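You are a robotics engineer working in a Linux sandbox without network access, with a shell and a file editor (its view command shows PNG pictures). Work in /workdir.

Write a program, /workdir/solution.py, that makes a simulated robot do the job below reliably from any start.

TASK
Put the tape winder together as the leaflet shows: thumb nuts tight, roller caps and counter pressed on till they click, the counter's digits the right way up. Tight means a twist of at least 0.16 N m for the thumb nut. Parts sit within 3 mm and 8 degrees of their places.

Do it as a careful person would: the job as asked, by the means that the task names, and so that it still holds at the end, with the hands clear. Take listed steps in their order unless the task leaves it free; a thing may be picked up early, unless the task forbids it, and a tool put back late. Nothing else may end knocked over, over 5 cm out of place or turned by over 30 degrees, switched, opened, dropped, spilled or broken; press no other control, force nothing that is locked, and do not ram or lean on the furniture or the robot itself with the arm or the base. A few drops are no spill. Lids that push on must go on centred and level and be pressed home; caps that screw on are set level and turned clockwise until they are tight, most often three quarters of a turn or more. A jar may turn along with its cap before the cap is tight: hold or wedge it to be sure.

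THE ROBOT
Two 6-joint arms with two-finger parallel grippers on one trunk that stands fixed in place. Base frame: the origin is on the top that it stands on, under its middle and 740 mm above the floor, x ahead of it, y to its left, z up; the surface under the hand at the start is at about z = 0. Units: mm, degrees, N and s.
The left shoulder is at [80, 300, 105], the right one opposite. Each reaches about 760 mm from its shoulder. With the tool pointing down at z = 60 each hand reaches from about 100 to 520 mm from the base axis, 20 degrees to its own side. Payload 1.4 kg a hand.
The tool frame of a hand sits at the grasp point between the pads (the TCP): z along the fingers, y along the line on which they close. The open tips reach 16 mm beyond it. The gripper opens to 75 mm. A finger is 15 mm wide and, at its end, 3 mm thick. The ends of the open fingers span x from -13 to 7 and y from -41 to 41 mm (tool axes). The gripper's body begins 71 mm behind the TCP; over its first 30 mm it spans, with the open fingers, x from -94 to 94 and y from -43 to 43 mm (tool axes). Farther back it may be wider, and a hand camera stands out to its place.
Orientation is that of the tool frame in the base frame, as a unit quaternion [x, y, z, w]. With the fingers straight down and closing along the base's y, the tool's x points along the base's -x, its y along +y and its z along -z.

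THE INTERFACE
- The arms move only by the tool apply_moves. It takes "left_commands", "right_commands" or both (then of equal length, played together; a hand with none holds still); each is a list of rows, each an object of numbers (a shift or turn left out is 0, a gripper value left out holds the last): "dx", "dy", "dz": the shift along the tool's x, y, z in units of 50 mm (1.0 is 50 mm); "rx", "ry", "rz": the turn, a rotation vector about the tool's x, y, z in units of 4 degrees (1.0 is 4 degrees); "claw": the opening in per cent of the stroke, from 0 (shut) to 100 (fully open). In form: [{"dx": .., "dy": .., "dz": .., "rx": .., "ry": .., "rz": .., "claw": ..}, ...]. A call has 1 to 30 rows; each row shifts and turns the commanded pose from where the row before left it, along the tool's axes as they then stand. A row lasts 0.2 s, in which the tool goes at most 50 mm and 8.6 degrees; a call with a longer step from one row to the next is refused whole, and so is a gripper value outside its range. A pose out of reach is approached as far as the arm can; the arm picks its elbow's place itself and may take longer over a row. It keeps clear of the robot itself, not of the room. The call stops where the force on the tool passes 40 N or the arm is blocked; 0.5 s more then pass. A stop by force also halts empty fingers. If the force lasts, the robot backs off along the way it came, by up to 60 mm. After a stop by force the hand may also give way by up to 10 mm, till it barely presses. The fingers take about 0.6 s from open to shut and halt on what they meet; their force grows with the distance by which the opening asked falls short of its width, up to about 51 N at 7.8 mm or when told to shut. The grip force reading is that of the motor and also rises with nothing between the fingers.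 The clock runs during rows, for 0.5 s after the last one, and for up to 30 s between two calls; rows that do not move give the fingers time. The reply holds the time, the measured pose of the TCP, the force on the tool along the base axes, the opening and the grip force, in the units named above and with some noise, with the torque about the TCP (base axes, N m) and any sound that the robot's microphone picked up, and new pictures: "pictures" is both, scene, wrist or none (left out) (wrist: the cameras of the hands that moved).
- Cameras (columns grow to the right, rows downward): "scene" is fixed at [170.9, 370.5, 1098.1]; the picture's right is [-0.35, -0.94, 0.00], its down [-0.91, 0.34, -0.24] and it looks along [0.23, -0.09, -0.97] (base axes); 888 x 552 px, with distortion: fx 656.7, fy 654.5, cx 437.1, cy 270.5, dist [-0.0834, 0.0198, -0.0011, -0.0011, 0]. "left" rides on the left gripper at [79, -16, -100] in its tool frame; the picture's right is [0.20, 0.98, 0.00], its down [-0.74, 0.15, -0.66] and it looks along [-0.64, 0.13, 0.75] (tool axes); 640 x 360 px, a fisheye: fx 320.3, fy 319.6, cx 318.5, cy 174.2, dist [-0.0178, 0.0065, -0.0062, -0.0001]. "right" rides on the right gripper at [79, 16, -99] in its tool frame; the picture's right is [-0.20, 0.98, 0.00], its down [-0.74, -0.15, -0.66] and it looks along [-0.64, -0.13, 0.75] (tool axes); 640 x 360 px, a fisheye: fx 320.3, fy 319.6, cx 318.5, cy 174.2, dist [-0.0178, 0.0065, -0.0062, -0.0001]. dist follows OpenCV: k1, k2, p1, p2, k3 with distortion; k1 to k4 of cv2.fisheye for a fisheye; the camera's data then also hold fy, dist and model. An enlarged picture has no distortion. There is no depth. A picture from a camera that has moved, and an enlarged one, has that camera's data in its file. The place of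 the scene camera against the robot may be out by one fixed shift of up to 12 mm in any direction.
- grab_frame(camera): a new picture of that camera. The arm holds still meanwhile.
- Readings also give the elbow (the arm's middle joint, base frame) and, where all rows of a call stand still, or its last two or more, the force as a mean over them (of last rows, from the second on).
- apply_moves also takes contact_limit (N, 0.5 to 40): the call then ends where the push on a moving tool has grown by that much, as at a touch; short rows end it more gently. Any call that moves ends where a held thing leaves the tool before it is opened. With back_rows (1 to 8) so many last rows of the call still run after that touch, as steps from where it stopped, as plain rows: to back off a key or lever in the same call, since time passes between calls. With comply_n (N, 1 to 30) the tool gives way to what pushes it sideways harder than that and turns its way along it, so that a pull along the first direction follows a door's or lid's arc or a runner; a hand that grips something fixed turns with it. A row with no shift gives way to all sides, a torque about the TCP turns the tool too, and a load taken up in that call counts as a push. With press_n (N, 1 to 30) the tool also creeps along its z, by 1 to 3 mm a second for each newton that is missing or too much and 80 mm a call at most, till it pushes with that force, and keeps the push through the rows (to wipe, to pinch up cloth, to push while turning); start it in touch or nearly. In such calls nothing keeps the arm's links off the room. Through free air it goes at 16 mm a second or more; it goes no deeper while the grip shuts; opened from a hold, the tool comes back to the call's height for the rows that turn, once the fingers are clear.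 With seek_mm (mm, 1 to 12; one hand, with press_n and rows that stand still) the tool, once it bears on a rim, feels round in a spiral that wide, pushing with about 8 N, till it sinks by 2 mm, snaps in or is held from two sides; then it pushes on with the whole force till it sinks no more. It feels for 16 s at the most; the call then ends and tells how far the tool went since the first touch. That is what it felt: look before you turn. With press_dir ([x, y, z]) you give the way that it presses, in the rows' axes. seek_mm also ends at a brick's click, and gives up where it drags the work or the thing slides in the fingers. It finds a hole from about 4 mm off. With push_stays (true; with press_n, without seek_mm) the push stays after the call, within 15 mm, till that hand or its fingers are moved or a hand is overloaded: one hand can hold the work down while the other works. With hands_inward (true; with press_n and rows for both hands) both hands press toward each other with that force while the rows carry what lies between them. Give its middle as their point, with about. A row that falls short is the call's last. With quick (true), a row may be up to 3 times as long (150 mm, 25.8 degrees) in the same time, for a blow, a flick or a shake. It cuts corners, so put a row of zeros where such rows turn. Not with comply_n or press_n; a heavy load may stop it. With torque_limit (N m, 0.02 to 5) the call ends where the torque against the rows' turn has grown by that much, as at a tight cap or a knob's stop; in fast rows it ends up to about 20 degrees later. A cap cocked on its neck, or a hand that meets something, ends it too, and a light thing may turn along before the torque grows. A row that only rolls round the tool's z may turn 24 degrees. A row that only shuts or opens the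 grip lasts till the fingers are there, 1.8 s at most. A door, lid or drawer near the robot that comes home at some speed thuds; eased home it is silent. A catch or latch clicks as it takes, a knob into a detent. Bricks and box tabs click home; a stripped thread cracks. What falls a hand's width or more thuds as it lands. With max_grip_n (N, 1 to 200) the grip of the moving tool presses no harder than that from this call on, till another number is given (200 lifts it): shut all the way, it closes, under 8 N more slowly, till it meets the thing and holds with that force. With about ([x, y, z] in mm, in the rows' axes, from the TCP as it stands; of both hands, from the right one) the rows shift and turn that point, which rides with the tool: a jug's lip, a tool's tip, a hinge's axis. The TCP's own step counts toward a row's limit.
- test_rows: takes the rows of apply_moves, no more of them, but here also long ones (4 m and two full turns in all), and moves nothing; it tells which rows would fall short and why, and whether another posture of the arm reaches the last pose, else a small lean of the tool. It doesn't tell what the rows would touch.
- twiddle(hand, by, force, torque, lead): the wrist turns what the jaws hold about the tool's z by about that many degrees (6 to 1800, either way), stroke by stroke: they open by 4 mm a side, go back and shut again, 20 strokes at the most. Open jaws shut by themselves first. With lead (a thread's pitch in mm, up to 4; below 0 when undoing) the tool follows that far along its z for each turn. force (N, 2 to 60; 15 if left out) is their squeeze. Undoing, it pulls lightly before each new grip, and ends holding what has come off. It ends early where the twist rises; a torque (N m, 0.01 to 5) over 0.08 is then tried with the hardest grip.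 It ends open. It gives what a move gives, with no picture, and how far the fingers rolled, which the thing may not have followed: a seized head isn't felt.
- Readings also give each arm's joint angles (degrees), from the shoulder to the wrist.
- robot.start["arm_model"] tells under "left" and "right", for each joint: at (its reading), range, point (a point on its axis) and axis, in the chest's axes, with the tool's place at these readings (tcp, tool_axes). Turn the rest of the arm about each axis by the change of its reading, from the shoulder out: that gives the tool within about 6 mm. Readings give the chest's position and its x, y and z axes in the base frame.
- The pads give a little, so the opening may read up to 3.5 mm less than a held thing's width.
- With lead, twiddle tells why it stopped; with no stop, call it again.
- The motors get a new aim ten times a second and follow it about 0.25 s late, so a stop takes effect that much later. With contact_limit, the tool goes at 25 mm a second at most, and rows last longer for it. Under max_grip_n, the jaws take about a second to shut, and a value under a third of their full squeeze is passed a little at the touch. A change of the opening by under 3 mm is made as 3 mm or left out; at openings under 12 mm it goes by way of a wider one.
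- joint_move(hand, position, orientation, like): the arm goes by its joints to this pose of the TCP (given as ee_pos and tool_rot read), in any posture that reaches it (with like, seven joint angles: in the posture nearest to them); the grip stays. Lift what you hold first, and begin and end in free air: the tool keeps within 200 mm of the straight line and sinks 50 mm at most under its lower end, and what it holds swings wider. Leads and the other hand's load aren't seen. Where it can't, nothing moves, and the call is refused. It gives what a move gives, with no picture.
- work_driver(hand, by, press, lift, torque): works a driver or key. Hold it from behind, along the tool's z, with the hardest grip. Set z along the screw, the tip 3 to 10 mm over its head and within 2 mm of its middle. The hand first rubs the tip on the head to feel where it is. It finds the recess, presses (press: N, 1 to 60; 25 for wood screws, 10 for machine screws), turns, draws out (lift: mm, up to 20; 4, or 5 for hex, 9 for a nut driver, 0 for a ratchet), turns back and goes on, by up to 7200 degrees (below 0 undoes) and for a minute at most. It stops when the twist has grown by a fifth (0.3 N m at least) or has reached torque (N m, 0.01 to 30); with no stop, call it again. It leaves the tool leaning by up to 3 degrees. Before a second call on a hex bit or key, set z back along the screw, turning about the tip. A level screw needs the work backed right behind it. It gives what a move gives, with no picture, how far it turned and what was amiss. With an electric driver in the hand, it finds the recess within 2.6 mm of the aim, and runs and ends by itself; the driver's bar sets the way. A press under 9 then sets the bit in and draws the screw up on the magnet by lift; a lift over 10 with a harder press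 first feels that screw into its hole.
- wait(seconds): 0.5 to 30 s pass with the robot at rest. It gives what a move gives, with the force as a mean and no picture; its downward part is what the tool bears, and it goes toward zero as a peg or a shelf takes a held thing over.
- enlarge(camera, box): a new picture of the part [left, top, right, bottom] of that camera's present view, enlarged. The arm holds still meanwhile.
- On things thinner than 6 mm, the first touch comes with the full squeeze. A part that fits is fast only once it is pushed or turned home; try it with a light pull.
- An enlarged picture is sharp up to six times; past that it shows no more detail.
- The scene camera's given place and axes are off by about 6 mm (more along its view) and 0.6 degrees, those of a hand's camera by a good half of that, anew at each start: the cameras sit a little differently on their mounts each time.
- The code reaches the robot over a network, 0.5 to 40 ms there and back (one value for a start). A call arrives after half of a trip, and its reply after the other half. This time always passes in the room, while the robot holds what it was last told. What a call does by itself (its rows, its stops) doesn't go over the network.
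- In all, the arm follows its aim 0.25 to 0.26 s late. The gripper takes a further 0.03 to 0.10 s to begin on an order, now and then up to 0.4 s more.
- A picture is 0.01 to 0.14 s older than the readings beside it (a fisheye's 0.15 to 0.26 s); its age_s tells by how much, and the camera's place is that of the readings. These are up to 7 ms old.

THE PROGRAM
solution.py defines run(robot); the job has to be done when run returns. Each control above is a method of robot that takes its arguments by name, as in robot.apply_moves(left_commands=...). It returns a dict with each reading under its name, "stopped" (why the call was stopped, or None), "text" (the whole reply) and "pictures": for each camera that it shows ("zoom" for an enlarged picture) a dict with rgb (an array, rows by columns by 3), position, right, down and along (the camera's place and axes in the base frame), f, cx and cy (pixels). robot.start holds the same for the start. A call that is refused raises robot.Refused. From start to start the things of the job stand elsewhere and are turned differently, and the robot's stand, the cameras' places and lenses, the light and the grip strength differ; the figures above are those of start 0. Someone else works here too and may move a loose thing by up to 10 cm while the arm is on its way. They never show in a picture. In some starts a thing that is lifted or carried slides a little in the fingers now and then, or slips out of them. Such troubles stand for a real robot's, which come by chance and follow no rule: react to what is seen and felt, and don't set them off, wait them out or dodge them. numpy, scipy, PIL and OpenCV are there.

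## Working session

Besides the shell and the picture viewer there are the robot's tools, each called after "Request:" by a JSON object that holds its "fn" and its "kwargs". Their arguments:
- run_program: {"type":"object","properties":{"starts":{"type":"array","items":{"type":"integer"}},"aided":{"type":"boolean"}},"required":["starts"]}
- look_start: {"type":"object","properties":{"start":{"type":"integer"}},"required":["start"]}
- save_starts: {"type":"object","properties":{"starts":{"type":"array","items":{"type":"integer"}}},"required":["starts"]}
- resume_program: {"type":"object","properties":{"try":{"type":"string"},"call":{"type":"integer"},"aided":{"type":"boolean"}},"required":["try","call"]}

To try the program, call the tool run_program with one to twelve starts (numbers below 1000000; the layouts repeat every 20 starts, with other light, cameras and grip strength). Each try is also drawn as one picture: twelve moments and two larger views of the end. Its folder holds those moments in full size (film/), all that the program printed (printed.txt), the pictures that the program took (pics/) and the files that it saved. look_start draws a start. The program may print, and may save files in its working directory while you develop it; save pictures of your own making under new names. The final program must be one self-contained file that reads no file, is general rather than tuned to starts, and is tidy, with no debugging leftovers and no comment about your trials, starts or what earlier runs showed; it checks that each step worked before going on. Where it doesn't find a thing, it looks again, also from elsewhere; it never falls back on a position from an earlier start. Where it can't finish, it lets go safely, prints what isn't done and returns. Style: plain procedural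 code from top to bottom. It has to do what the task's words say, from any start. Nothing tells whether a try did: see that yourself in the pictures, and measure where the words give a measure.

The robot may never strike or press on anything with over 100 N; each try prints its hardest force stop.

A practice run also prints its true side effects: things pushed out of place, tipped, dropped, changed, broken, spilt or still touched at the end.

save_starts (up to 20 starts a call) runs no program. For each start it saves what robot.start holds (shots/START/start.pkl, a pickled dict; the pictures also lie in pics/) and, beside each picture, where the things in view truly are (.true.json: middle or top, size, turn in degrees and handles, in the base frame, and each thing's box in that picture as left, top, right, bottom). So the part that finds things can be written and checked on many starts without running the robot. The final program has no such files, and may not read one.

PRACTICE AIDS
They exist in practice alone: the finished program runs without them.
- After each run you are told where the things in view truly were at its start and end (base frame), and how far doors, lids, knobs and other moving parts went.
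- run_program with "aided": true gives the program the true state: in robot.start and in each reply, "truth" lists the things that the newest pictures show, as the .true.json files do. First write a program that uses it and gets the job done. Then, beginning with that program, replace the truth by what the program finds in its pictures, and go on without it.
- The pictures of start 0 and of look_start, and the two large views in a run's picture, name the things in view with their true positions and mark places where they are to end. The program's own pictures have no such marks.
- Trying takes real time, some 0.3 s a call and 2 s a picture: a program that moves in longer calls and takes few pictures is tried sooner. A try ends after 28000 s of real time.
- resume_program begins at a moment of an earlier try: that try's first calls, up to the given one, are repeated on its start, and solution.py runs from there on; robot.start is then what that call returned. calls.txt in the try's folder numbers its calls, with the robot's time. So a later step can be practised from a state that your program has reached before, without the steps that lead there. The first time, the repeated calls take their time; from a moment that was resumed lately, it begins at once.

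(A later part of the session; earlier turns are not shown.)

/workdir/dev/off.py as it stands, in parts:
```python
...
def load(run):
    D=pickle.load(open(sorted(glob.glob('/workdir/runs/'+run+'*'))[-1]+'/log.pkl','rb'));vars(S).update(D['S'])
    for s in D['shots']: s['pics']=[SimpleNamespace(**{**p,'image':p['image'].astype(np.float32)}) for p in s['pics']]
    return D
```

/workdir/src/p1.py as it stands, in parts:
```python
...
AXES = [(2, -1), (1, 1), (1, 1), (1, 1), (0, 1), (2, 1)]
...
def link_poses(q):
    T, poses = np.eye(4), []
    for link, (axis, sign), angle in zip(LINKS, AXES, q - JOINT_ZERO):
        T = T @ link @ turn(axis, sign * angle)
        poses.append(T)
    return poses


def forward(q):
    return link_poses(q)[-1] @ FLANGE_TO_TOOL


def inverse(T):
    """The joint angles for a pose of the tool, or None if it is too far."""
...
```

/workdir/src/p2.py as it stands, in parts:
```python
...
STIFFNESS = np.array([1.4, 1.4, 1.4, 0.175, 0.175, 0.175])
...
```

```bash
cd /workdir && cat src/p6.py src/p7.py src/t6.py src/t7.py src/dbg.py
```

```text
# ---------------------------------------------------------------- taking a part

def joint_shifts(point, goal):
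    """The turns of the waist, shoulder and wrist that bring a point on the hand to a goal, and the way in mm
    that each of them makes up."""
    carried = apply(inv(S.tool), point)
    joints = np.eye(6)[[0, 1, 3]]
    rates = np.array([apply(true_pose(S.q + 0.1 * unit), carried) - point for unit in joints]).T / 0.1
    turns = np.linalg.solve(rates, goal - point)
    return turns[:, None] * joints, turns * np.linalg.norm(rates, axis=0)


def settle(point, goal, tolerances):
    """Brings a point on the hand to a goal. Joints stick and jump, so each one that is too far off backs away and
    creeps in from the same side every time, until it comes to rest near enough."""
    carried = apply(inv(S.tool), point)
    for _ in range(4):
        turns, ways = joint_shifts(apply(S.tool, carried), goal)
        off = np.abs(ways) > tolerances
        if not off.any():
            return
        moving = turns[off].any(0)
        goal_q = S.q + turns[off].sum(0)
        end = goal_q + moving * (FRICTION + BACKLASH + S.bias)
        start = end - moving * (2 * (FRICTION + BACKLASH) + RUN_UP)
        run_up = [end - moving * RUN_UP * share for share in np.linspace(0.9, 0, 7)]
        if not command([start, start] + run_up + [end], 12):
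            raise Trouble('the arm was stopped: ' + str(S.reply['stopped']))
        S.bias = np.clip(S.bias + 0.6 * moving * (goal_q - S.q), -1.5, 1.5)
        note('   settle', ways, '->', joint_shifts(apply(S.tool, carried), goal)[1], S.bias)


def look_at_loose(part, slack):
    """Updates a loose part's pose from a close picture; tells whether it was seen there."""
    picture = close_picture(apply(part.pose, outer_points(part.form)), 2.5 * slack + 10)
    level = shift(*part.pose[:3, 3]) @ turn(2, heading(part.pose[:3, 0]))
    T, share = fit_thing(picture, part, level, (5, 5, 2, 0.2, 0.2, 6 if part.name == 'counter' else 0.01), slack)
    note('loose', part.name, T[:3, 3], 'moved', T[:3, 3] - part.pose[:3, 3], share, colour_misfit(picture, part, T))
    if share > 0.55:
        part.pose = T
    return share > 0.55


def look_in_hand(picture=None):
    """Updates the held part's pose in the fingers; tells whether it was seen there."""
    part = S.held
    expected = S.tool @ S.grip
    picture = picture or close_picture(apply(expected, outer_points(part.form)), 20)
    T, share = fit_thing(picture, part, expected, (2, 2, 2, 2, 2, 2 if part.name == 'counter' else 0.01), 2.5)
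    note('held', part.name, untwist(inv(expected) @ T), share)
    if share > 0.5:
        S.grip = inv(S.tool) @ T
    return share > 0.5


def take(part, yaw, tilt, side):
    width = grip_width(part, yaw)
    set_claw(width + 18)
    T = grasp_pose(part, yaw, tilt, side)
    travel(true_pose(raised(T, T[2, 3] + part.height - part.grip_z + 18)))
    if not look_at_loose(part, 6):
        raise Trouble('the part is not where it was')
    T = grasp_pose(part, yaw, tilt, side)
    steer([raised(T, T[2, 3] + 16), need(shift(0, 0, 5) @ T)], step=12)
    for _ in range(3):
        look_at_loose(part, 3)
        goal = grasp_pose(part, yaw, tilt, side)[:3, 3]
        ways = joint_shifts(S.tool[:3, 3], goal)[1]
        note('grasp miss', ways)
        if (np.abs(ways) < 2.2).all():
            break
        settle(S.tool[:3, 3], goal, (1.8, 1.4, 1.6))
        if (np.abs(ways) < 7).all():
            break
    note('grasp miss', untwist(inv(S.tool) @ grasp_pose(part, yaw, tilt, side)))
    set_claw(0, part.squeeze)
    note('gap', S.gap, width, S.reply['left_finger_force'])
    if not width - 5 < S.gap < width + 2:
        raise Trouble('the fingers did not close on the part')
    if part.name != 'counter':
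        part.pose = shift(*part.pose[:3, 3]) @ turn(2, yaw)
    S.held, S.grip = part, inv(S.tool) @ part.pose
    S.grip[:3, :3] = (inv(grasp_pose(part, yaw, tilt)) @ part.pose)[:3, :3]
    S.grip = shift(0, -apply(S.grip, (0, 0, part.grip_z + 5))[1], 0) @ S.grip
    steer([raised(S.tool, S.tool[2, 3] + 25)])
    if not look_in_hand():
        raise Trouble('the part was not seen in the fingers')


# ---------------------------------------------------------------- putting a part on

def look_at_work():
    """Updates the poses of the base, of all that is on it and of the held part."""
    picture = box_picture(130, 0, 510, 230)
    level = shift(*S.base.pose[:3, 3]) @ turn(2, heading(S.base.pose[:3, 0]))
    T, share = fit_thing(picture, S.base, level, (3, 3, 1.5, 0.3, 0.3, 1), 3)
    note('base', untwist(inv(level) @ T), share)
    if share > 0.5:
        S.base.pose = T
        for thing in S.things:
            if thing.seat is not None:
                thing.pose = T @ thing.seat
    if S.held:
        expected = S.tool @ S.grip
        T, seen = fit_thing(picture, S.held, expected, (0.5, 0.5, 0.5, 0.5, 0.5, 0.5), 1.5)
        note('held?', untwist(inv(expected) @ T), seen)
        if seen < 0.6 or np.abs(untwist(inv(expected) @ T)).max() > 0.35:
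            look_in_hand()
    return share > 0.5


def over_seat(job, spin, height):
    """The tool's pose with the held part at a height over its seat."""
    return S.base.pose @ job.seat @ shift(0, 0, height) @ turn(2, spin) @ inv(S.grip)


def off_seat(job):
    """The held part's pose as seen from its seat."""
    return inv(S.base.pose @ job.seat) @ S.tool @ S.grip


def way_to_mouth(job):
    return joint_shifts((S.tool @ S.grip)[:3, 3], apply(S.base.pose @ job.seat, (0, 0, job.mouth)))


def line_up(job):
    """Brings the held part to where the shoulder alone will lower it onto its guide."""
    for _ in range(5):
        look_at_work()
        turns, ways = way_to_mouth(job)
        note('line up', ways, 'lean', lean(off_seat(job)))
        if np.hypot(ways[0], ways[2]) < job.play and ways[1] > 1:
            return
        goal = true_pose(S.q + turns[0] + turns[2] + turns[1] * (1 - 5 / ways[1])) @ S.grip
        settle((S.tool @ S.grip)[:3, 3], goal[:3, 3], (0.6 * job.play, 3, 0.6 * job.play))


def put_on(part, job):
    spin = plan_placing(part, S.grip, S.gap, job)[1]
    travel(true_pose(raised(over_seat(job, spin, job.top + 14), 0)))
    if job.top > job.mouth:
        look_at_work()
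    steer([need(over_seat(job, spin, height)) for height in (job.top + 7, job.mouth + 7)[job.top == job.mouth:]], step=10)
    for _ in range(8):
        line_up(job)
        turns, ways = way_to_mouth(job)
        above, down = S.q, turns[1] / ways[1]
        steer([above + down * (ways[1] + 8)], step=3, free=False)
        note('by readings', untwist(off_seat(job)), S.reply['left_contact_force'])
        if off_seat(job)[2, 3] > job.mouth - 4.5:
            look_at_work()
        note('lowered', untwist(off_seat(job)), 'mouth', job.mouth)
        if off_seat(job)[2, 3] < job.mouth - 1.5:
            return spin
        steer([S.q - 6 * down], free=False)
    raise Trouble('the part did not find its guide')


def slide_home(job, spin):
    """Lowers the held part along its guide."""
    for _ in range(6):
        height = off_seat(job)[2, 3]
        heights = np.linspace(height, max(height - 22, 0), 5)[1:]
        steer([need(over_seat(job, spin, z)) for z in heights], step=5, pause=False, push=(0, 0, -3))
        note('down', untwist(off_seat(job)), S.reply['left_contact_force'])
        if off_seat(job)[2, 3] < 2:
            return


def press(force):
    """Leads the joints so that the held part pushes straight down."""
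    point = apply(FLANGE_TO_TOOL @ S.grip, (0, 0, 0))
    torques = joint_torques(S.q, [(5, (0, 0, -force), point)])
    command([S.q + torques / STIFFNESS + FRICTION * np.clip(torques / STIFFNESS, -1, 1)] * 3, step=12)


def let_go(part):
    set_claw(S.gap + 12)
    part.pose, S.held = S.tool @ S.grip, None
    steer([raised(S.tool, S.tool[2, 3] + 40)])


# ---------------------------------------------------------------- drawing a far part nearer

def find_tray(part):
    """The pose of the tray that a part stands on, from the colour of the floor round the part."""
    picture = look_towards(part.pose[:3, 3] - (polar(bearing(part.pose[:3, 3]), 50, 0) - polar(0, 0, 0)))
    points, colours, seen = view_from_above(picture, part.pose[:3, 3], 260, 8, 4)
    seen[seen] = unhidden(picture, points[seen])
    away = np.linalg.norm(points - part.pose[:3, 3], axis=-1) - part.reach
    alike = colour_gap(colours, S.balance * np.median(colours[seen & (away < 25)], axis=0)) < 1.2
    T, score = best_rectangle(points, seen * (1.5 * alike - 0.5), 116, 116)
    note('tray', untwist(T), score)
    return T


def free_spots(part, tray):
    """Places on a tray to which a part can slide in a straight line."""
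    limit = 102 - part.reach
    ticks = np.linspace(-limit, limit, 11)
    start, spots = part.pose[:3, 3], []
    for spot in apply(tray, [(x, y, start[2]) for x in ticks for y in ticks]):
        way = np.linspace(start, spot, 12)[2:]
        if all(np.linalg.norm((way - other.pose[:3, 3])[:, :2], axis=1).min() > part.reach + other.reach + 5
               for other in S.things[1:] if other is not part):
            spots.append(spot)
    return spots


def fingertip_pose(point, tilt, roll):
    """The tool's pose with the lowest corner of the shut fingers at a point."""
    T = hand_pose((0, 0, 0), bearing(point), tilt) @ turn(2, roll)
    tips = apply(T, [(x, y, 17) for x in (-6, 0.5, 7) for y in (-2.8, 2.8)])
    return shift(*(point - np.r_[tips[:, :2].mean(0), tips[:, 2].min()])) @ T


def finger_place(part):
    """Where a fingertip drags a part: on the near side of a flange's disc, else in the middle of its top."""
    foot = part.pose[:3, 3]
    if 'flange' in part.name:
        return polar(bearing(foot), radius(foot) - 29, foot[2] + 3)
    return foot + (0, 0, part.height - 5 * (part.name in ('full roll', 'empty core')))


def plan_drag(part, tray):
    """The tilt and roll of the hand, and the way for the part, that bring it nearest."""
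    start, options = finger_place(part), []
    for tilt in range(25, 56, 5):
        for roll in (0, -45, -90, 90):
            T = fingertip_pose(start, tilt, roll)
            if within_reach(T) and clearance(T, 0, part) > 10:
                for spot in sorted(free_spots(part, tray), key=radius):
                    way = spot - part.pose[:3, 3]
                    cost = max(radius(spot), 550) + 0.15 * np.linalg.norm(way) + 0.3 * tilt + 0.03 * abs(roll)
                    if radius(spot) < radius(part.pose[:3, 3]) - 12:
                        options.append((cost, tilt, roll, way))
    for _, tilt, roll, way in sorted(options, key=lambda option: option[0]):
        if all(clearance(fingertip_pose(start + share * way, tilt, roll), 0, part) > 10 for share in (1, 0.7, 0.35)):
            return tilt, roll, way
    raise Trouble('there is no way to draw the ' + part.name + ' nearer')


def drag_nearer(part):
    """Lays a fingertip on a part that is too far to grasp and slides it over its tray."""
    tilt, roll, way = plan_drag(part, find_tray(part))
    note('drag', tilt, roll, way)
    set_claw(0)
    T = fingertip_pose(finger_place(part), tilt, roll)
    travel(true_pose(raised(T, T[2, 3] + 40)))
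    if not look_at_loose(part, 8):
        raise Trouble('the part is not where it was')
    start = finger_place(part)
    steer([raised(fingertip_pose(start, tilt, roll), T[2, 3] + 12)])
    steer([need(fingertip_pose(start, tilt, roll))], push=(0, 0, -3))
    note('finger', (S.tool - fingertip_pose(start, tilt, roll))[:3, 3], S.reply['left_contact_force'])
    count = int(np.linalg.norm(way) / 35) + 1
    for done in range(count):
        held = inv(S.tool) @ part.pose
        goals = [need(fingertip_pose(start + (done + share) / count * way, tilt, roll)) for share in (0.3, 0.65, 1)]
        steer(goals, step=8, pause=False, push=1.5 * way / np.linalg.norm(way) + (0, 0, -4))
        note('finger', (S.tool - true_pose(goals[-1]))[:3, 3], S.reply['left_contact_force'])
        part.pose[:2, 3] = (S.tool @ held)[:2, 3]
        if not look_at_loose(part, 10):
            break
    command([S.q])
    steer([raised(S.tool, S.tool[2, 3] + 35)])
def nearest(name):
    return min([p for p in S.things if p.name==name and p.seat is None],key=lambda p:radius(p.pose[:3,3]))
def run(robot):
    DBG.draw=False
    begin(robot)
    calibrate_arm()
    survey()
    DBG.draw=DBG.keep=True
    for job in JOBS[:7]:
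      checkpoint(job.name)
      try:
        part=nearest(job.name)
        for _ in range(3):
            choice=plan_grasp(part,job,34);note('=====',job.name,choice,S.cost)
            if choice: break
            drag_nearer(part)
        take(part,*choice)
        spin=put_on(part,job)
        slide_home(job,spin)
        for f in (10,15,20,25,30) if job.name in('counter','roller cap') else ():
            press(f);note('press',f,S.reply['left_contact_force'],untwist(off_seat(job)),S.aim-S.q)
            if 'snap' in S.reply['text']: break
        command([S.q]*2)
        look_at_work();note('   seen',untwist(off_seat(job)))
        let_go(part);part.seat=job.seat
      except Trouble as e:
        note('TROUBLE',e);command([S.q]);set_claw(60);S.held=None;steer([raised(S.tool,130)]);break
    checkpoint('nuts')
def run(robot):
    restore(robot,'018',39);DBG.draw=False
    rng=np.random.default_rng(1);S.rec=[]
    for k,(xy,yaw,tilt) in enumerate((((-86,20),-10,28),((0,-40),10,16))):
        pt=apply(S.base.pose,xy+(110,))
        T0=hand_pose(pt,bearing(pt)+yaw,tilt)
        travel(T0)
        for mode in range(6):
            E=[];t=S.reply['t']
            for i in range(7):
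                G=shift(*rng.uniform(-1.5,1.5,3))@T0;q=readings_for(G)
                sg=np.array([1,1,-1,1,1,1.])
                if mode==0: aims=[a for A,s in zip(np.linspace(2.4,.8,14),[1,-1]*9) for a in [q+s*A*sg*FRICTION]*2]
                if mode==1: aims=[q+s*A*sg*FRICTION for A,s in zip(np.linspace(2.4,.8,28),[1,-1]*19)]
                if mode==2: aims=[q+s*A*sg*FRICTION for A,s in zip(np.linspace(4,.8,28),[1,-1]*19)]
                if mode==3: aims=[q-sg*2]*3+[q+sg*FRICTION]*2
                if mode==4: aims=[q-sg*2]*3+[q+sg*(FRICTION-d) for d in np.linspace(1.8,0,10)]
                if mode==5: aims=[q+sg*FRICTION*(d+.9*s) for d,s in zip(np.r_[[-4]*4,np.linspace(-4,.3,24)],[-1,1]*19)]
                command(aims+[q]*(mode!=3 and mode!=4),step=45)
                p=box_picture(130,0,510,200)
                T,share=fit_thing(p,S.base,S.base.pose,(10,10,10,3,3,3),4)
                tool=S.base.pose@inv(T)@p.tool
                Rz=turn(2,-bearing(pt))[:3,:3]
                E.append(np.r_[Rz@(tool-G)[:3,3],Rz@(S.tool-G)[:3,3],inverse(tool)-inverse(G)])
            E=np.array(E);note(k,mode,'mean',E.mean(0)[:6],'sd true',E.std(0,ddof=1)[:3],'read',E.std(0,ddof=1)[3:6],'q',E.std(0,ddof=1)[6:],(S.reply['t']-t)/7)


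# ================= development hooks
import pickle,time,traceback
np.set_printoptions(precision=2,suppress=True,linewidth=200)
DBG=SimpleNamespace(n=0,moves=[],shots=[],calls=0,cmd=np.eye(4),t0=time.time())
def note(*w):
    with open('log.txt','a') as f: print('[%d]'%DBG.calls,*[round(float(x),2) if isinstance(x,(float,np.floating)) else x for x in w],file=f)
class Spy:
    def __init__(s,r): s.r=r;s.start=r.start;s.Refused=r.Refused
    def __getattr__(s,k):
        def f(**a):
            DBG.calls+=1
            for r in a.get('left_commands',[]): DBG.cmd=DBG.cmd@twist([r.get(n,0)*u for n,u in zip(('dx','dy','dz','rx','ry','rz'),(50,50,50,4,4,4))])
            o=getattr(s.r,k)(**a)
            if k not in('enlarge','grab_frame','test_rows'):
                L=[l for l in o['text'].split('\n') if l.strip() and not l.startswith(('left joints','right joints','left_','right_','chest','t:'))]
                if 0: pass
                elif L: note('   >>',k,{x:y for x,y in a.items() if 'commands' not in x},'|',' / '.join(L))
            return o
        return f
_take_in=take_in
def take_in(r):
    _take_in(r)
    DBG.moves.append(dict(cmd=DBG.cmd,raw=np.delete(r['left_joint angles'],2),pos=r['left_ee_pos'],rot=r['left_tool_rot'],call=DBG.calls,t=r['t'],aim=(S.q if S.aim is None else S.aim).copy(),q=S.q.copy(),tool=S.tool,F=r['left_contact_force'],M=r['left_wrist_torque'],gap=S.gap,gf=r['left_finger_force'],stopped=r['stopped'],held=S.held.name if S.held else None))
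def overlay(picture,T,edges,tag):
    img=picture.image.astype(np.uint8).copy();k=1.5
    img=cv2.resize(img,None,fx=k,fy=k,interpolation=cv2.INTER_CUBIC)
    if len(edges):
        for u in project(picture,apply(T,edges[:,:3])): cv2.circle(img,tuple(np.round(((u+.5)*k-.5)*16).astype(int).tolist()),14,(255,0,255),-1,cv2.LINE_AA,4)
    cv2.putText(img,'%d c%d %s'%(DBG.n,DBG.calls,tag),(4,22),0,.8,(255,255,0),2,cv2.LINE_AA)
    cv2.imwrite('v%03d.jpg'%DBG.n,img[...,::-1],[1,88]);DBG.n+=1
_fit_thing=fit_thing
def fit_thing(picture,thing,expected,spread,slack):
    T,share=_fit_thing(picture,thing,expected,spread,slack);pictures=[picture]
    if getattr(DBG,'draw',True):
        for p in pictures: overlay(p,T,visible_edges(p,thing,T),'%s %.2f'%(thing.name,share))
        if getattr(DBG,'keep',False): DBG.shots.append(dict(call=DBG.calls,name=thing.name,T=T,expected=expected,share=share,held=thing is S.held,pics=[{**{k:v for k,v in vars(p).items() if not k.startswith('tensor')},'image':p.image.round().astype(np.uint8)} for p in pictures]))
    return T,share
def checkpoint(tag=''):
    note('CHECKPOINT',tag)
    pickle.dump({k:v for k,v in vars(S).items() if k not in('robot','reply')},open('ck%d.pkl'%DBG.calls,'wb'))
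def restore(robot,run,call):
    import glob
    vars(S).update(pickle.load(open(glob.glob('/workdir/runs/%s*/ck%d.pkl'%(run,call))[0],'rb')));S.robot=robot;S.reply=robot.start;DBG.calls=call
    S.base.form=BASE
    for p in S.things:
        if p.name in KINDS: vars(p).update(vars(KINDS[p.name]))
_run=run
def run(robot):
    try: _run(Spy(robot))
    except Exception: note(traceback.format_exc());print(traceback.format_exc()[-600:])
    note('real s',time.time()-DBG.t0,'sim t',S.reply['t'])
    pickle.dump(dict(moves=DBG.moves,shots=DBG.shots,S={k:v for k,v in vars(S).items() if k not in('robot','reply')}),open('log.pkl','wb'))
```

View /workdir/start0/pics/000_scene.png

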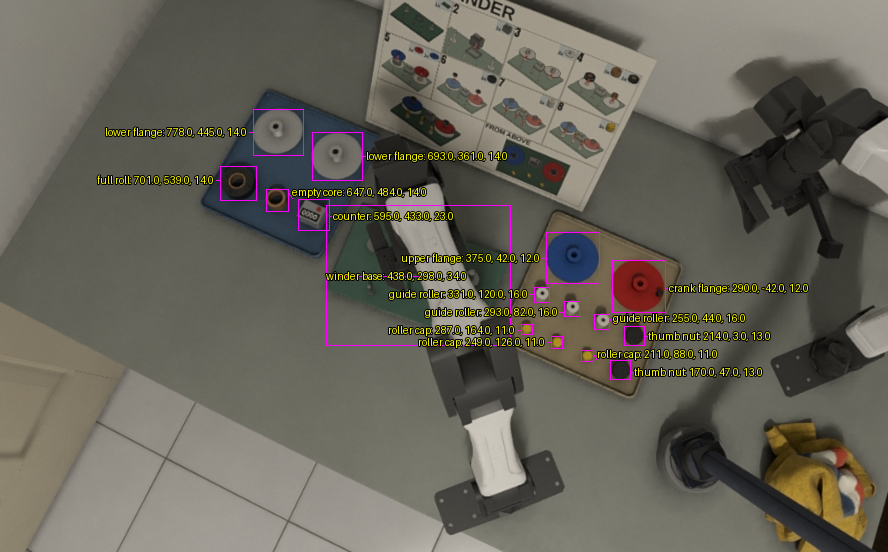

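```bash
cd /workdir && ls runs | tail -12; ls runs/020_start4 | grep -v '^v' | head -30; grep -v '\] held\|\] base \[\|found\|loose' runs/020_start4/log.txt | tail -60; cat dev/v.py dev/off.py; ls dev
```

```text
011_start1
012_start3
013_start7
014_start7
015_start11
016_start1
017_start2
018_start2
019_start2
020_start2
020_start4
off
calls.txt
ck134.pkl
ck150.pkl
ck39.pkl
ck68.pkl
ck95.pkl
film
film.png
log.pkl
log.txt
pics
printed.txt
solution.py
[60] lowered [ 0.54 -1.59  1.52 -1.04 -1.07  0.81] mouth 7.85
[61] down [ 0.66 -0.74  1.15 -0.3  -0.05  0.17] [0.6, 0.0, 5.6]
[62] press 10 [2.1, 0.7, 12.7] [ 0.9  -1.3   0.13 -0.4  -0.2   0.06] [ 0.06  3.15  2.27  0.94 -0.43  0.24]
[63] press 15 [1.8, 0.3, 16.4] [ 1.57 -1.21 -0.2  -0.56 -0.31  0.02] [-0.09  4.39  3.44  1.02 -0.77  0.08]
[64]    >> apply_moves {} | heard: snap
[64] press 20 [-4.0, 1.7, 20.6] [ 1.41 -2.55 -1.86 -0.85 -0.55  0.31] [ 0.14  5.58  4.21  1.3  -1.01  0.06]
[66]    seen [ 0.44 -1.31  0.03 -0.71 -0.17  0.21]
[68] CHECKPOINT lower flange
[68] ===== lower flange (np.float64(-7.603496551721923), 34, 0) 11.21
[73] grasp miss [-0.43  4.74 -1.05]
[74]    settle [-0.43  4.74 -1.05] -> [-0.52  1.52 -1.99] [0.  0.4 0.  0.  0.  0. ]
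[75]    settle [-0.52  1.52 -1.99] -> [-1.47 -1.81  0.75] [0.   0.46 0.   0.42 0.   0.  ]
[76]    settle [-1.47 -1.81  0.75] -> [-1.66 -1.79  0.83] [0.   0.43 0.   0.42 0.   0.  ]
[77]    settle [-1.66 -1.79  0.83] -> [-2.71 -1.93  1.62] [0.   0.25 0.   0.42 0.   0.  ]
[77] grasp miss [ 0.64  2.44 -1.99 -0.22  0.23  0.14]
[78] gap 23.0 24 22.1
[83] line up [-0.24  6.16 -1.93] lean 0.75
[84]    settle [-0.24  1.15 -1.93] -> [-1.53  1.45 -0.48] [ 0.    0.    0.   -0.12  0.    0.  ]
[85]    settle [-1.53  1.45 -0.48] -> [-3.85  1.07 -0.63] [-0.3   0.    0.   -0.12  0.    0.  ]
[86]    settle [-3.85  1.07 -0.63] -> [-1.47  1.07 -1.07] [-0.39  0.    0.   -0.12  0.    0.  ]
[87]    settle [-1.47  1.07 -1.07] -> [-0.06 -0.35  0.21] [-0.41  0.    0.    0.12  0.    0.  ]
[88] line up [ 0.97  4.17 -0.46] lean 0.81
[89] by readings [  0.93  -1.35  42.41  -2.45  -0.64 111.26] [0.0, 1.1, 0.5]
[89] lowered [  0.93  -1.35  42.41  -2.45  -0.64 111.26] mouth 49.6
[90] down [  1.34   0.19  13.38  -0.92   0.43 110.16] [2.2, 0.4, 0.8]
[91] down [  1.23  -0.19   1.12  -0.17   0.56 110.12] [-0.9, 0.6, 6.6]
[93]    seen [  0.25   0.18   0.39   0.05   0.61 110.27]
[95] CHECKPOINT lower flange
[95] ===== lower flange None inf
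[97] tray [655.28 405.64   0.     0.     0.    48.  ] 0.73
[97] drag 40 -90 [-130.61  -38.73    0.  ]
[102] finger [-0.01 -0.44 -1.02] [2.8, 0.1, 4.4]
[103] finger [ 2.18 -0.31 -0.4 ] [4.7, 2.1, 2.8]
[105] finger [ 2.49 -0.52  0.21] [7.2, 1.1, 4.0]
[107] finger [ 1.55 -0.22  0.68] [6.7, 2.7, 2.8]
[109] finger [ 1.8  -2.1   0.96] [4.2, 1.7, 2.3]
[112] ===== lower flange (np.float64(6.934918918292245), 28, 0) 6.29
[118] grasp miss [-1.66  0.66 -1.2 ]
[118] grasp miss [-0.79  1.66  0.75  0.07 -0.37  0.1 ]
[119] gap 23.2 24 21.8
[124] line up [-3.14  6.62 -0.56] lean 0.36
[125]    settle [-3.14  1.62 -0.54] -> [-3.79  0.75 -0.9 ] [-0.37  0.    0.    0.    0.    0.  ]
[126]    settle [-3.79  0.75 -0.9 ] -> [0.01 0.85 0.08] [-0.33  0.    0.    0.09  0.    0.  ]
[127] line up [ 0.88  5.52 -0.49] lean 0.24
[128] by readings [  0.85  -1.05  40.98  -2.66   1.86 120.75] [-1.3, -0.3, 0.3]
[128] lowered [  0.85  -1.05  40.98  -2.66   1.86 120.75] mouth 49.6
[129] down [  0.95  -0.42  12.11  -0.88   0.67 120.04] [1.9, 0.5, 0.7]
[130] down [  0.99  -0.3    0.49  -0.3    0.36 119.94] [0.1, 1.2, 8.0]
[132]    seen [  0.58  -0.27   0.37  -0.19   0.38 119.94]
[134] CHECKPOINT full roll
[134] ===== full roll None inf
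[136] tray [654.47 420.13   0.     0.     0.    45.  ] 0.85
[136] drag 35 -90 [-32.65  -1.41   0.  ]
[141] finger [-1.39 -2.46 -1.22] [3.9, 0.9, 4.3]
[142] finger [ 1.78 -1.22 -1.1 ] [5.1, 1.0, 4.6]
[145] ===== full roll None inf
[147] tray [641.49 417.51   0.     0.     0.    48.  ] 0.84
[147] TROUBLE there is no way to draw the full roll nearer
[150] CHECKPOINT nuts
[150] real s 330.04 sim t 290.5
import sys,glob,cv2,os
sys.path.insert(0,'/workdir/dev');from sheet import sheet
d=sorted(glob.glob('/workdir/runs/'+sys.argv[1]+'*'))[-1]
fs=[f for f in(d+'/v%03d.jpg'%i for i in eval(sys.argv[2])) if os.path.exists(f)]
sheet([cv2.imread(f)[...,::-1] for f in fs],'/workdir/pics/s.png',int(sys.argv[3]) if len(sys.argv)>3 else 3,None,int(sys.argv[4]) if len(sys.argv)>4 else 500)
import glob,os,sys,pickle,time,json
sys.path.insert(0,'/workdir/dev');from sheet import sheet
src=''.join(open(f).read() for f in sorted(glob.glob('/workdir/src/p?.py')))+'\nif "run" not in globals():\n    def run(r): pass\n'+open('/workdir/src/dbg.py').read()
exec(src)
def note(*w): print(*[round(float(x),2) if isinstance(x,(float,np.floating)) else x for x in w])
os.makedirs('/workdir/runs/off',exist_ok=True);os.chdir('/workdir/runs/off')
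def load(run):
    D=pickle.load(open(sorted(glob.glob('/workdir/runs/'+run+'*'))[-1]+'/log.pkl','rb'));vars(S).update(D['S'])
    for s in D['shots']: s['pics']=[SimpleNamespace(**{**p,'image':p['image'].astype(np.float32)}) for p in s['pics']]
    return D
cal1.py
cal2.py
dims.py
dims2.py
dims3.py
e1.py
e2.py
e3.py
e4.py
e5.py
fing.py
fing2.py
fits1.pkl
fits2.pkl
fits3.pkl
geo1.py
geo2.py
kin.py
lib0.py
o1.py
o2.py
o3.py
o4.py
off.py
plan1.py
reach.py
reach2.py
sheet.py
stiff.py
v.py
vis.py
```

```bash
cd /workdir && cat > dev/j1.py <<'E'
exec(open('/workdir/dev/off.py').read())
D=load(sys.argv[1])
np.set_printoptions(precision=2,suppress=True,linewidth=200)
a,b=int(sys.argv[2]),int(sys.argv[3])
for m in D['moves']:
    if a<=m['call']<=b:
        q=inverse(np.r_[np.c_[forward(m['raw'])[:3,:3],m['pos']],[[0,0,0,1]]])
        print(m['call'],'aim',m['aim'][[0,1,3]],'fine',q[[0,1,3]],'q',m['q'][[0,1,3]],'lag',(m['aim']-q),'F',m['F'],'M',m['M'])
E
python3 dev/j1.py 020_start4 70 92;python3 dev/j1.py 020_start4 120 131; grep '^\[8[3-9]\]\|^\[12[3-8]\]' runs/020_start4/log.txt
```

```text
70 aim [-3.57 57.77 51.1 ] fine [-3.45 59.44 51.86] q [-3.38 59.53 51.88] lag [-0.12 -1.68  0.77 -0.75  0.15 -0.17] F [6.5, -0.3, 0.6] M [0.02, 0.04, -0.05]
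72 aim [-3.35 56.6  43.33] fine [-3.35 57.34 44.24] q [-3.34 57.43 44.26] lag [-0.   -0.74  0.87 -0.91  0.07 -0.09] F [4.8, 1.2, 0.5] M [0.0, 0.05, -0.01]
74 aim [-3.34 58.59 44.26] fine [-3.36 57.33 43.61] q [-3.37 57.24 43.59] lag [ 0.02  1.26 -1.07  0.66  0.1  -0.08] F [-2.3, 0.6, 0.1] M [0.03, 0.02, -0.01]
75 aim [-3.37 58.48 43.68] fine [-3.31 57.37 42.44] q [-3.27 57.28 42.42] lag [-0.07  1.11 -0.6   1.24 -0.05 -0.04] F [-4.8, 0.0, 0.1] M [0.03, -0.06, -0.01]
76 aim [-3.27 58.26 42.42] fine [-3.26 57.25 42.19] q [-3.25 57.16 42.18] lag [-0.01  1.01 -0.25  0.23 -0.02 -0.13] F [-4.8, 0.0, -0.4] M [0.0, -0.02, -0.05]
77 aim [-3.25 58.1  42.18] fine [-3.19 57.37 42.18] q [-3.16 57.28 42.18] lag [-0.06  0.74  0.21  0.    0.02  0.04] F [-5.0, -0.6, -0.8] M [0.02, -0.01, 0.01]
78 aim [-3.25 58.1  42.18] fine [-3.19 57.7  42.64] q [-3.16 57.64 42.65] lag [-0.06  0.4   0.9  -0.46  0.02 -0.15] F [-2.7, 0.4, 1.4] M [0.05, 0.03, 0.02]
79 aim [-3.16 58.97 49.48] fine [-3.16 58.78 49.69] q [-3.16 58.75 49.7 ] lag [ 0.    0.19  0.05 -0.21 -0.02 -0.01] F [-4.6, 0.3, -1.4] M [0.01, -0.04, -0.03]
81 aim [-1.58 16.84 38.62] fine [-1.45 18.06 39.63] q [-1.38 18.15 39.65] lag [-0.12 -1.22  0.62 -1.01 -0.86 -0.86] F [6.9, 0.6, 0.1] M [0.0, 0.04, 0.0]
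82 aim [-2.52 17.04 37.08] fine [-2.26 17.92 37.76] q [-2.11 18.01 37.78] lag [-0.26 -0.88  0.34 -0.68 -0.36 -0.56] F [5.1, 0.1, 0.5] M [0.02, 0.06, 0.01]
84 aim [-2.11 18.01 37.93] fine [-2.04 18.03 37.57] q [-1.99 18.03 37.56] lag [-0.08 -0.02  0.09  0.35  0.09  0.02] F [-1.0, 0.0, -0.8] M [0.02, -0.04, -0.02]
85 aim [-1.72 18.03 37.56] fine [-1.7  18.02 37.47] q [-1.69 18.02 37.46] lag [-0.02  0.01 -0.11  0.09 -0.03 -0.13] F [0.7, 1.1, 0.4] M [0.0, 0.0, -0.03]
86 aim [-2.02 18.02 37.46] fine [-2.03 17.97 37.42] q [-2.04 17.97 37.42] lag [ 0.01  0.04 -0.1   0.05  0.02 -0.26] F [0.9, 0.8, -0.3] M [0.0, 0.02, -0.03]
87 aim [-2.15 17.97 37.63] fine [-2.18 17.98 36.8 ] q [-2.19 17.99 36.78] lag [ 0.03 -0.02 -0.28  0.82 -0.13 -0.32] F [-1.6, 0.3, -0.6] M [0.01, -0.07, -0.08]
89 aim [-2.19 20.32 36.78] fine [-2.16 19.5  36.74] q [-2.15 19.41 36.74] lag [-0.03  0.82 -0.13  0.04  0.01 -0.07] F [0.0, 1.1, 0.5] M [0.0, 0.06, -0.03]
90 aim [-1.93 21.   30.42] fine [-1.73 20.33 29.07] q [-1.61 20.24 29.05] lag [-0.2   0.66  1.11  1.35 -0.01 -0.21] F [2.2, 0.4, 0.8] M [-0.04, 0.03, -0.02]
91 aim [-1.94 22.41 26.07] fine [-1.72 20.69 25.44] q [-1.6  20.6  25.42] lag [-0.21  1.73  1.36  0.63 -0.12 -0.12] F [-0.9, 0.6, 6.6] M [-0.05, 0.07, -0.03]
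92 aim [-1.6  20.6  25.42] fine [-1.61 20.65 25.35] q [-1.61 20.65 25.35] lag [ 0.   -0.05  0.05  0.07 -0.09 -0.2 ] F [-1.5, -0.1, -1.0] M [0.01, -0.02, -0.04]
120 aim [-7.16 55.68 55.27] fine [-7.15 55.78 55.61] q [-7.14 55.8  55.62] lag [-0.01 -0.1   0.62 -0.34  0.01  0.05] F [6.6, 1.0, 1.1] M [-0.03, 0.05, 0.03]
122 aim [23.75 -3.32 40.56] fine [23.74 -2.2  41.81] q [23.73 -2.11 41.83] lag [ 0.01 -1.11  0.94 -1.25  0.35  0.01] F [2.1, -0.3, 1.5] M [0.02, 0.08, 0.0]
123 aim [22.81 -3.1  38.94] fine [23.34 -2.37 39.85] q [23.51 -2.28 39.87] lag [-0.52 -0.73  0.71 -0.9  -0.37 -0.68] F [1.8, -1.9, -0.1] M [0.03, 0.08, 0.05]
125 aim [23.44 -2.28 39.87] fine [23.53 -2.24 39.8 ] q [23.59 -2.24 39.79] lag [-0.09 -0.04 -0.14  0.07  0.   -0.16] F [0.4, 0.8, -1.2] M [-0.02, 0.02, -0.04]
126 aim [23.04 -2.24 40.17] fine [22.94 -2.34 39.46] q [22.88 -2.35 39.44] lag [ 0.1   0.1  -0.12  0.7   0.05 -0.17] F [0.1, 0.9, -1.3] M [-0.04, -0.04, 0.03]
128 aim [22.88  0.76 39.44] fine [23.05  0.24 39.35] q [23.14  0.16 39.35] lag [-0.17  0.52 -0.03  0.09 -0.11 -0.09] F [-1.3, -0.3, 0.3] M [0.03, 0.06, -0.03]
129 aim [22.96  0.64 31.44] fine [23.07  0.42 30.23] q [23.14  0.39 30.21] lag [-0.11  0.22  1.01  1.22 -0.18 -0.13] F [1.9, 0.5, 0.7] M [0.03, 0.04, 0.0]
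130 aim [22.97  2.14 26.85] fine [23.1   0.97 26.67] q [23.18  0.88 26.66] lag [-0.13  1.16  1.59  0.18 -0.19 -0.05] F [0.1, 1.2, 8.0] M [-0.06, 0.01, -0.03]
131 aim [23.18  0.88 26.66] fine [23.17  1.03 26.79] q [23.16  1.05 26.8 ] lag [ 0.01 -0.14  0.15 -0.13 -0.05  0.14] F [-0.1, 0.1, -0.1] M [-0.02, 0.02, 0.0]
[83] base [-0.02 -0.87 -2.04 -0.08 -0.03 -0.21] 0.87
[83] held? [ 0.02 -0.03 -0.03  0.01 -0.03  0.  ] 0.78
[83] line up [-0.24  6.16 -1.93] lean 0.75
[84]    settle [-0.24  1.15 -1.93] -> [-1.53  1.45 -0.48] [ 0.    0.    0.   -0.12  0.    0.  ]
[85]    settle [-1.53  1.45 -0.48] -> [-3.85  1.07 -0.63] [-0.3   0.    0.   -0.12  0.    0.  ]
[86]    settle [-3.85  1.07 -0.63] -> [-1.47  1.07 -1.07] [-0.39  0.    0.   -0.12  0.    0.  ]
[87]    settle [-1.47  1.07 -1.07] -> [-0.06 -0.35  0.21] [-0.41  0.    0.    0.12  0.    0.  ]
[88] base [-0.06  1.01  0.45 -0.01  0.13 -0.16] 0.92
[88] held? [-0.01 -0.02 -0.03  0.03 -0.01  0.  ] 0.81
[88] line up [ 0.97  4.17 -0.46] lean 0.81
[89] by readings [  0.93  -1.35  42.41  -2.45  -0.64 111.26] [0.0, 1.1, 0.5]
[89] lowered [  0.93  -1.35  42.41  -2.45  -0.64 111.26] mouth 49.6
[124] base [-1.31 -2.13  0.1   0.   -0.18  0.3 ] 0.84
[124] held? [-0.   -0.05 -0.04 -0.    0.01  0.  ] 0.87
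[124] line up [-3.14  6.62 -0.56] lean 0.36
[125]    settle [-3.14  1.62 -0.54] -> [-3.79  0.75 -0.9 ] [-0.37  0.    0.    0.    0.    0.  ]
[126]    settle [-3.79  0.75 -0.9 ] -> [0.01 0.85 0.08] [-0.33  0.    0.    0.09  0.    0.  ]
[127] base [ 0.44  1.3   0.51  0.16 -0.14 -0.15] 0.84
[127] held? [ 0.01 -0.04 -0.05 -0.01 -0.01  0.  ] 0.88
[127] line up [ 0.88  5.52 -0.49] lean 0.24
[128] by readings [  0.85  -1.05  40.98  -2.66   1.86 120.75] [-1.3, -0.3, 0.3]
[128] lowered [  0.85  -1.05  40.98  -2.66   1.86 120.75] mouth 49.6
```

```bash
cd /workdir && cat > dev/j2.py <<'E'
exec(open('/workdir/dev/off.py').read())
D=load(sys.argv[1])
np.set_printoptions(precision=2,suppress=True,linewidth=200,floatmode='fixed',sign=' ')
def tau(q,F,M):
    P=link_poses(q);tcp=forward(q)[:3,3]
    return np.array([sg*T[:3,ax]@(np.cross(tcp-T[:3,3],F)/1000+M) for T,(ax,sg) in zip(P,AXES)])
c0=forward(D['moves'][0]['q'])
for m in D['moves'][::int(sys.argv[2])]:
    q=inverse(np.r_[np.c_[forward(m['raw'])[:3,:3],m['pos']],[[0,0,0,1]]]) if m['raw'][2]>35 else m['raw']
    t=-tau(q,np.array(m['F']),np.array(m['M']))/STIFFNESS
    qc=inverse(c0@m['cmd'])
    print(m['call'],'t/K',t,'real-belief',q+t-m['aim'],'real-sum',q+t-qc if qc is not None else None)
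E
python3 dev/j2.py 020_start4 1 | sed -n 1,200p | awk 'NR%2==0'
```

```text
1 t/K [ 0.06  0.26  0.26  0.56 -0.29 -0.01] real-belief [ 0.11  0.19  0.35  0.45 -0.29 -0.05] real-sum [ 0.11  0.19  0.35  0.45 -0.29 -0.05]
3 t/K [-0.18  0.03  0.42  2.96  0.88 -0.40] real-belief [ 0.10  0.92 -0.63  2.56  1.15 -0.64] real-sum [ 0.12  0.97 -0.66  2.60  1.18 -0.63]
6 t/K [-0.11  0.12  0.62  3.83  0.44 -0.39] real-belief [-0.04  0.68  0.08  3.40  0.61 -0.75] real-sum [-0.03  0.77 -0.03  3.44  0.64 -0.74]
10 t/K [ 0.16  0.25  0.67  2.86 -0.65 -0.13] real-belief [-0.25  0.31  0.50  3.17 -0.72 -0.07] real-sum [-0.28  0.40  0.40  3.21 -0.71 -0.10]
14 t/K [ 0.21 -0.27 -0.79 -4.40 -0.97 -0.49] real-belief [ 0.07 -1.21  0.12 -5.05 -0.43 -0.20] real-sum [ 0.02 -1.15  0.09 -5.04 -0.43 -0.24]
18 t/K [-0.12  0.07  0.80  4.84  0.55  0.17] real-belief [-0.11  0.80  0.17  5.46  0.15 -0.02] real-sum [-0.18  0.80  0.17  5.53  0.15 -0.10]
22 t/K [ 0.02 -0.14 -0.38 -1.86 -0.30  0.38] real-belief [-0.12 -1.05  0.49 -2.55  0.19  0.26] real-sum [-0.12 -1.03  0.54 -2.55  0.16  0.23]
26 t/K [-0.00  0.27  0.76  3.98  0.18  0.49] real-belief [ 0.28  1.02  0.06  4.63  0.91  1.13] real-sum [ 0.31  0.95  0.18  4.63  0.92  1.12]
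30 t/K [ 0.28  0.16  0.49  2.25 -1.42  0.26] real-belief [ 0.31  0.79 -0.16  2.83 -1.59  0.01] real-sum [ 0.34  0.72 -0.16  2.95 -1.59  0.01]
34 t/K [ 0.02  0.14  0.51  2.59 -0.05  0.12] real-belief [-0.17  0.72 -0.10  2.33 -0.46  0.10] real-sum [-0.02  0.67 -0.05  2.36 -0.36  0.20]
38 t/K [ 0.32  0.32  0.97  5.46 -1.18  0.22] real-belief [ 0.07  0.93  0.48  6.21 -1.10  0.27] real-sum [ 0.23  0.84  0.65  6.14 -0.93  0.32]
41 t/K [ 0.08 -0.65 -0.96 -6.74 -0.14  0.92] real-belief [ 0.13 -1.52  0.11 -7.26 -0.79  0.65] real-sum [ 0.17 -1.76  0.33 -7.38 -0.70  0.59]
45 t/K [ 0.24 -0.26 -0.76 -6.54 -0.63  0.79] real-belief [ 0.25 -0.68 -1.00 -6.17 -0.72  0.82] real-sum [ 0.22 -0.95 -0.73 -6.26 -0.66  0.77]
47 t/K [-0.02  0.51  0.61  3.60 -0.13 -0.29] real-belief [-0.04  0.31  0.33  3.68 -0.13 -0.25] real-sum [-0.08  0.04  0.59  3.60 -0.06 -0.30]
49 t/K [ 0.25 -0.02 -0.24 -2.26 -0.55  0.14] real-belief [ 0.30 -0.23 -0.59 -1.86 -0.56  0.08] real-sum [ 0.27 -0.50 -0.32 -1.94 -0.50  0.04]
52 t/K [-0.06  0.35  0.39  0.93  0.23 -0.13] real-belief [ 0.08  0.24 -0.42  1.76 -0.12  0.18] real-sum [ 0.09  0.05 -0.34  1.83 -0.03  0.17]
55 t/K [ 0.01 -0.02 -0.03 -0.07 -0.14  0.08] real-belief [ 0.07 -0.12  0.06 -0.87 -0.28  0.06] real-sum [ 0.08 -0.30  0.10 -0.73 -0.19  0.06]
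57 t/K [ 0.19 -0.20 -0.22 -0.48 -0.73  0.22] real-belief [ 0.14 -0.16 -0.34 -0.91 -0.73  0.26] real-sum [ 0.14 -0.35 -0.30 -0.77 -0.63  0.26]
60 t/K [ 0.15  0.54  0.10 -2.01 -0.92  0.55] real-belief [ 0.14 -0.40  0.27 -2.04 -0.82  0.49] real-sum [ 0.14 -0.59  0.33 -1.92 -0.73  0.48]
62 t/K [ 0.32  3.48  2.78  3.82 -1.44 -0.27] real-belief [ 0.29  0.43  0.53  2.90 -1.06 -0.48] real-sum [ 0.28  0.22  0.61  3.02 -0.97 -0.49]
64 t/K [ 0.22  5.62  3.21 -1.88 -1.61  0.35] real-belief [ 0.13  0.13 -0.98 -3.16 -0.67  0.30] real-sum [ 0.12 -0.09 -0.88 -3.05 -0.58  0.29]
67 t/K [ 0.06 -0.14 -0.58 -3.67 -0.54  0.41] real-belief [ 0.06 -0.34 -0.68 -3.64 -0.42  0.37] real-sum [ 0.06 -0.54 -0.63 -3.51 -0.33  0.36]
69 t/K [ 0.02 -0.26  0.04  1.94 -0.18 -0.27] real-belief [ 0.09  0.94 -0.16  1.83 -0.09 -0.19] real-sum [ 0.11  0.88 -0.29  2.06  0.01 -0.19]
72 t/K [ 0.41  0.42  0.84  6.21 -0.97  0.56] real-belief [ 0.42  1.17 -0.03  7.12 -1.04  0.65] real-sum [ 0.40  1.22 -0.10  7.32 -0.97  0.58]
75 t/K [ 0.08 -0.19 -0.69 -5.71 -0.21 -0.06] real-belief [ 0.14 -1.30 -0.09 -6.95 -0.17 -0.02] real-sum [ 0.13 -1.27 -0.16 -6.72 -0.09 -0.09]
77 t/K [-0.16 -0.61 -0.99 -6.80  0.30 -0.38] real-belief [-0.10 -1.35 -1.20 -6.80  0.27 -0.42] real-sum [-0.12 -1.32 -1.27 -6.57  0.35 -0.49]
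79 t/K [ 0.18 -0.73 -0.95 -6.40 -0.40  0.03] real-belief [ 0.18 -0.92 -1.00 -6.20 -0.37  0.04] real-sum [ 0.17 -0.83 -1.19 -5.91 -0.30 -0.02]
82 t/K [ 0.08  0.15  1.04  6.50 -0.40  0.62] real-belief [ 0.34  1.03  0.70  7.18 -0.04  1.18] real-sum [ 0.44  1.15  0.41  7.72  0.11  1.20]
85 t/K [ 0.33  0.13  0.23  1.14 -0.94  0.47] real-belief [ 0.35  0.12  0.34  1.05 -0.90  0.61] real-sum [ 0.45  0.24  0.10  1.60 -0.76  0.63]
87 t/K [ 0.02 -0.15 -0.40 -1.95 -0.10  0.37] real-belief [-0.01 -0.13 -0.11 -2.77  0.03  0.68] real-sum [ 0.09 -0.01 -0.35 -2.22  0.18  0.70]
90 t/K [ 0.13  0.30  0.64  3.08 -0.13  0.33] real-belief [ 0.34 -0.36 -0.47  1.73 -0.12  0.54] real-sum [ 0.42 -0.34 -0.58  2.25  0.02  0.56]
92 t/K [-0.08 -0.36 -0.55 -2.33  0.11  0.01] real-belief [-0.08 -0.31 -0.61 -2.40  0.20  0.21] real-sum [ 0.00 -0.30 -0.72 -1.87  0.33  0.22]
95 t/K [ 0.27 -0.19  0.52  4.22 -0.79  0.65] real-belief [ 0.54  0.40  1.10  3.84 -0.73  1.00] real-sum [ 0.63  0.50  0.87  4.39 -0.59  1.02]
98 t/K [ 0.20 -0.50 -1.05 -9.28 -0.40  0.13] real-belief [ 0.54 -1.00 -1.36 -9.34 -1.11  0.05] real-sum [ 0.65 -0.57 -2.17 -8.59 -0.95  0.14]
101 t/K [-0.12  0.29  0.30  1.43  0.36 -0.57] real-belief [-0.23 -0.41 -0.68  2.20  0.12 -0.20] real-sum [-0.15 -0.63 -0.32  2.37  0.25 -0.13]
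103 t/K [ 0.63  1.57  1.77  8.23 -1.45 -1.32] real-belief [ 0.56  0.72 -0.12  2.64 -1.87  0.06] real-sum [ 0.65  0.49  0.12  2.90 -1.75  0.15]
107 t/K [ 0.70  1.55  2.33 10.26 -1.98 -1.51] real-belief [ 0.69  0.62  0.71  4.61 -2.04 -0.06] real-sum [ 0.80  0.36  0.85  4.99 -1.90  0.06]
111 t/K [-0.00 -0.16 -0.27 -1.01  0.08  0.26] real-belief [ 0.06 -0.14 -0.32 -1.24  0.13  0.52] real-sum [ 0.18 -0.40 -0.25 -0.79  0.29  0.62]
113 t/K [ 0.07 -0.18 -0.09 -0.10 -0.17  0.14] real-belief [ 0.03  0.88  0.42 -0.73 -0.18  0.11] real-sum [ 0.15  0.77  0.39 -0.26 -0.02  0.21]
115 t/K [-0.30  0.34  0.70  5.54  0.70  0.01] real-belief [-0.17  0.50  1.68  5.18  0.57  0.31] real-sum [-0.08  0.63  1.41  5.65  0.66  0.44]
119 t/K [-0.07  0.04  0.34  2.87 -0.02  0.22] real-belief [ 0.06  0.57  0.40  2.99  0.02  0.48] real-sum [ 0.15  0.56  0.61  3.17  0.12  0.60]
122 t/K [ 0.13  0.28  0.67  2.86 -0.48  0.12] real-belief [ 0.11  1.39 -0.27  4.11 -0.83  0.12] real-sum [ 0.30  1.57 -0.78  4.76 -0.85  0.41]
125 t/K [ 0.18 -0.27 -0.27 -0.48 -0.58  0.35] real-belief [ 0.28 -0.23 -0.13 -0.55 -0.59  0.51] real-sum [ 0.53  0.00 -0.71  0.25 -0.59  0.87]
128 t/K [-0.20 -0.00 -0.20 -1.73  0.78 -0.02] real-belief [-0.03 -0.52 -0.17 -1.83  0.89  0.07] real-sum [ 0.22 -0.33 -0.70 -1.03  0.87  0.43]
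130 t/K [ 0.25  1.76  1.66  2.83 -0.87  0.33] real-belief [ 0.38  0.60  0.07  2.65 -0.68  0.38] real-sum [ 0.68  0.61 -0.32  3.49 -0.68  0.78]
133 t/K [-0.05 -0.06  0.08  0.67  0.17 -0.09] real-belief [-0.19  0.01  0.02  0.69  0.11 -0.25] real-sum [ 0.10  0.06 -0.41  1.53  0.12  0.14]
135 t/K [-0.25 -0.77 -1.12 -8.29  0.61 -0.38] real-belief [-0.03 -2.13  0.47 -9.58  0.70  0.08] real-sum [ 0.14 -1.91  0.10 -9.00  0.96  0.20]
138 t/K [-0.47  0.35  0.33  1.67  0.89 -0.27] real-belief [-0.22 -0.10 -0.21  2.08  0.99 -0.40] real-sum [-0.13 -0.47  0.55  2.06  1.19 -0.35]
141 t/K [-0.13  2.01  1.73  7.29  0.44 -1.39] real-belief [ 0.28  1.08  0.43  5.98 -0.14 -0.58] real-sum [ 0.35  0.75  1.13  5.96 -0.01 -0.48]
144 t/K [-0.10 -0.34 -0.86 -5.12  0.57  0.83] real-belief [-0.05 -0.35 -0.72 -5.53  0.56  0.90] real-sum [ 0.04 -0.59 -0.26 -5.40  0.70  0.99]
146 t/K [ 0.22 -0.41 -0.17  0.75 -0.35  0.05] real-belief [ 0.14  0.66 -0.11  0.55 -0.90  0.52] real-sum [ 0.27  0.85 -0.21  0.92 -0.78  0.69]
149 t/K [ 0.24 -0.35 -0.30 -1.10 -0.75  0.27] real-belief [ 0.26 -0.42  0.38 -1.49 -0.69  0.30] real-sum [ 0.44 -0.18  0.26 -1.09 -0.59  0.48]
```

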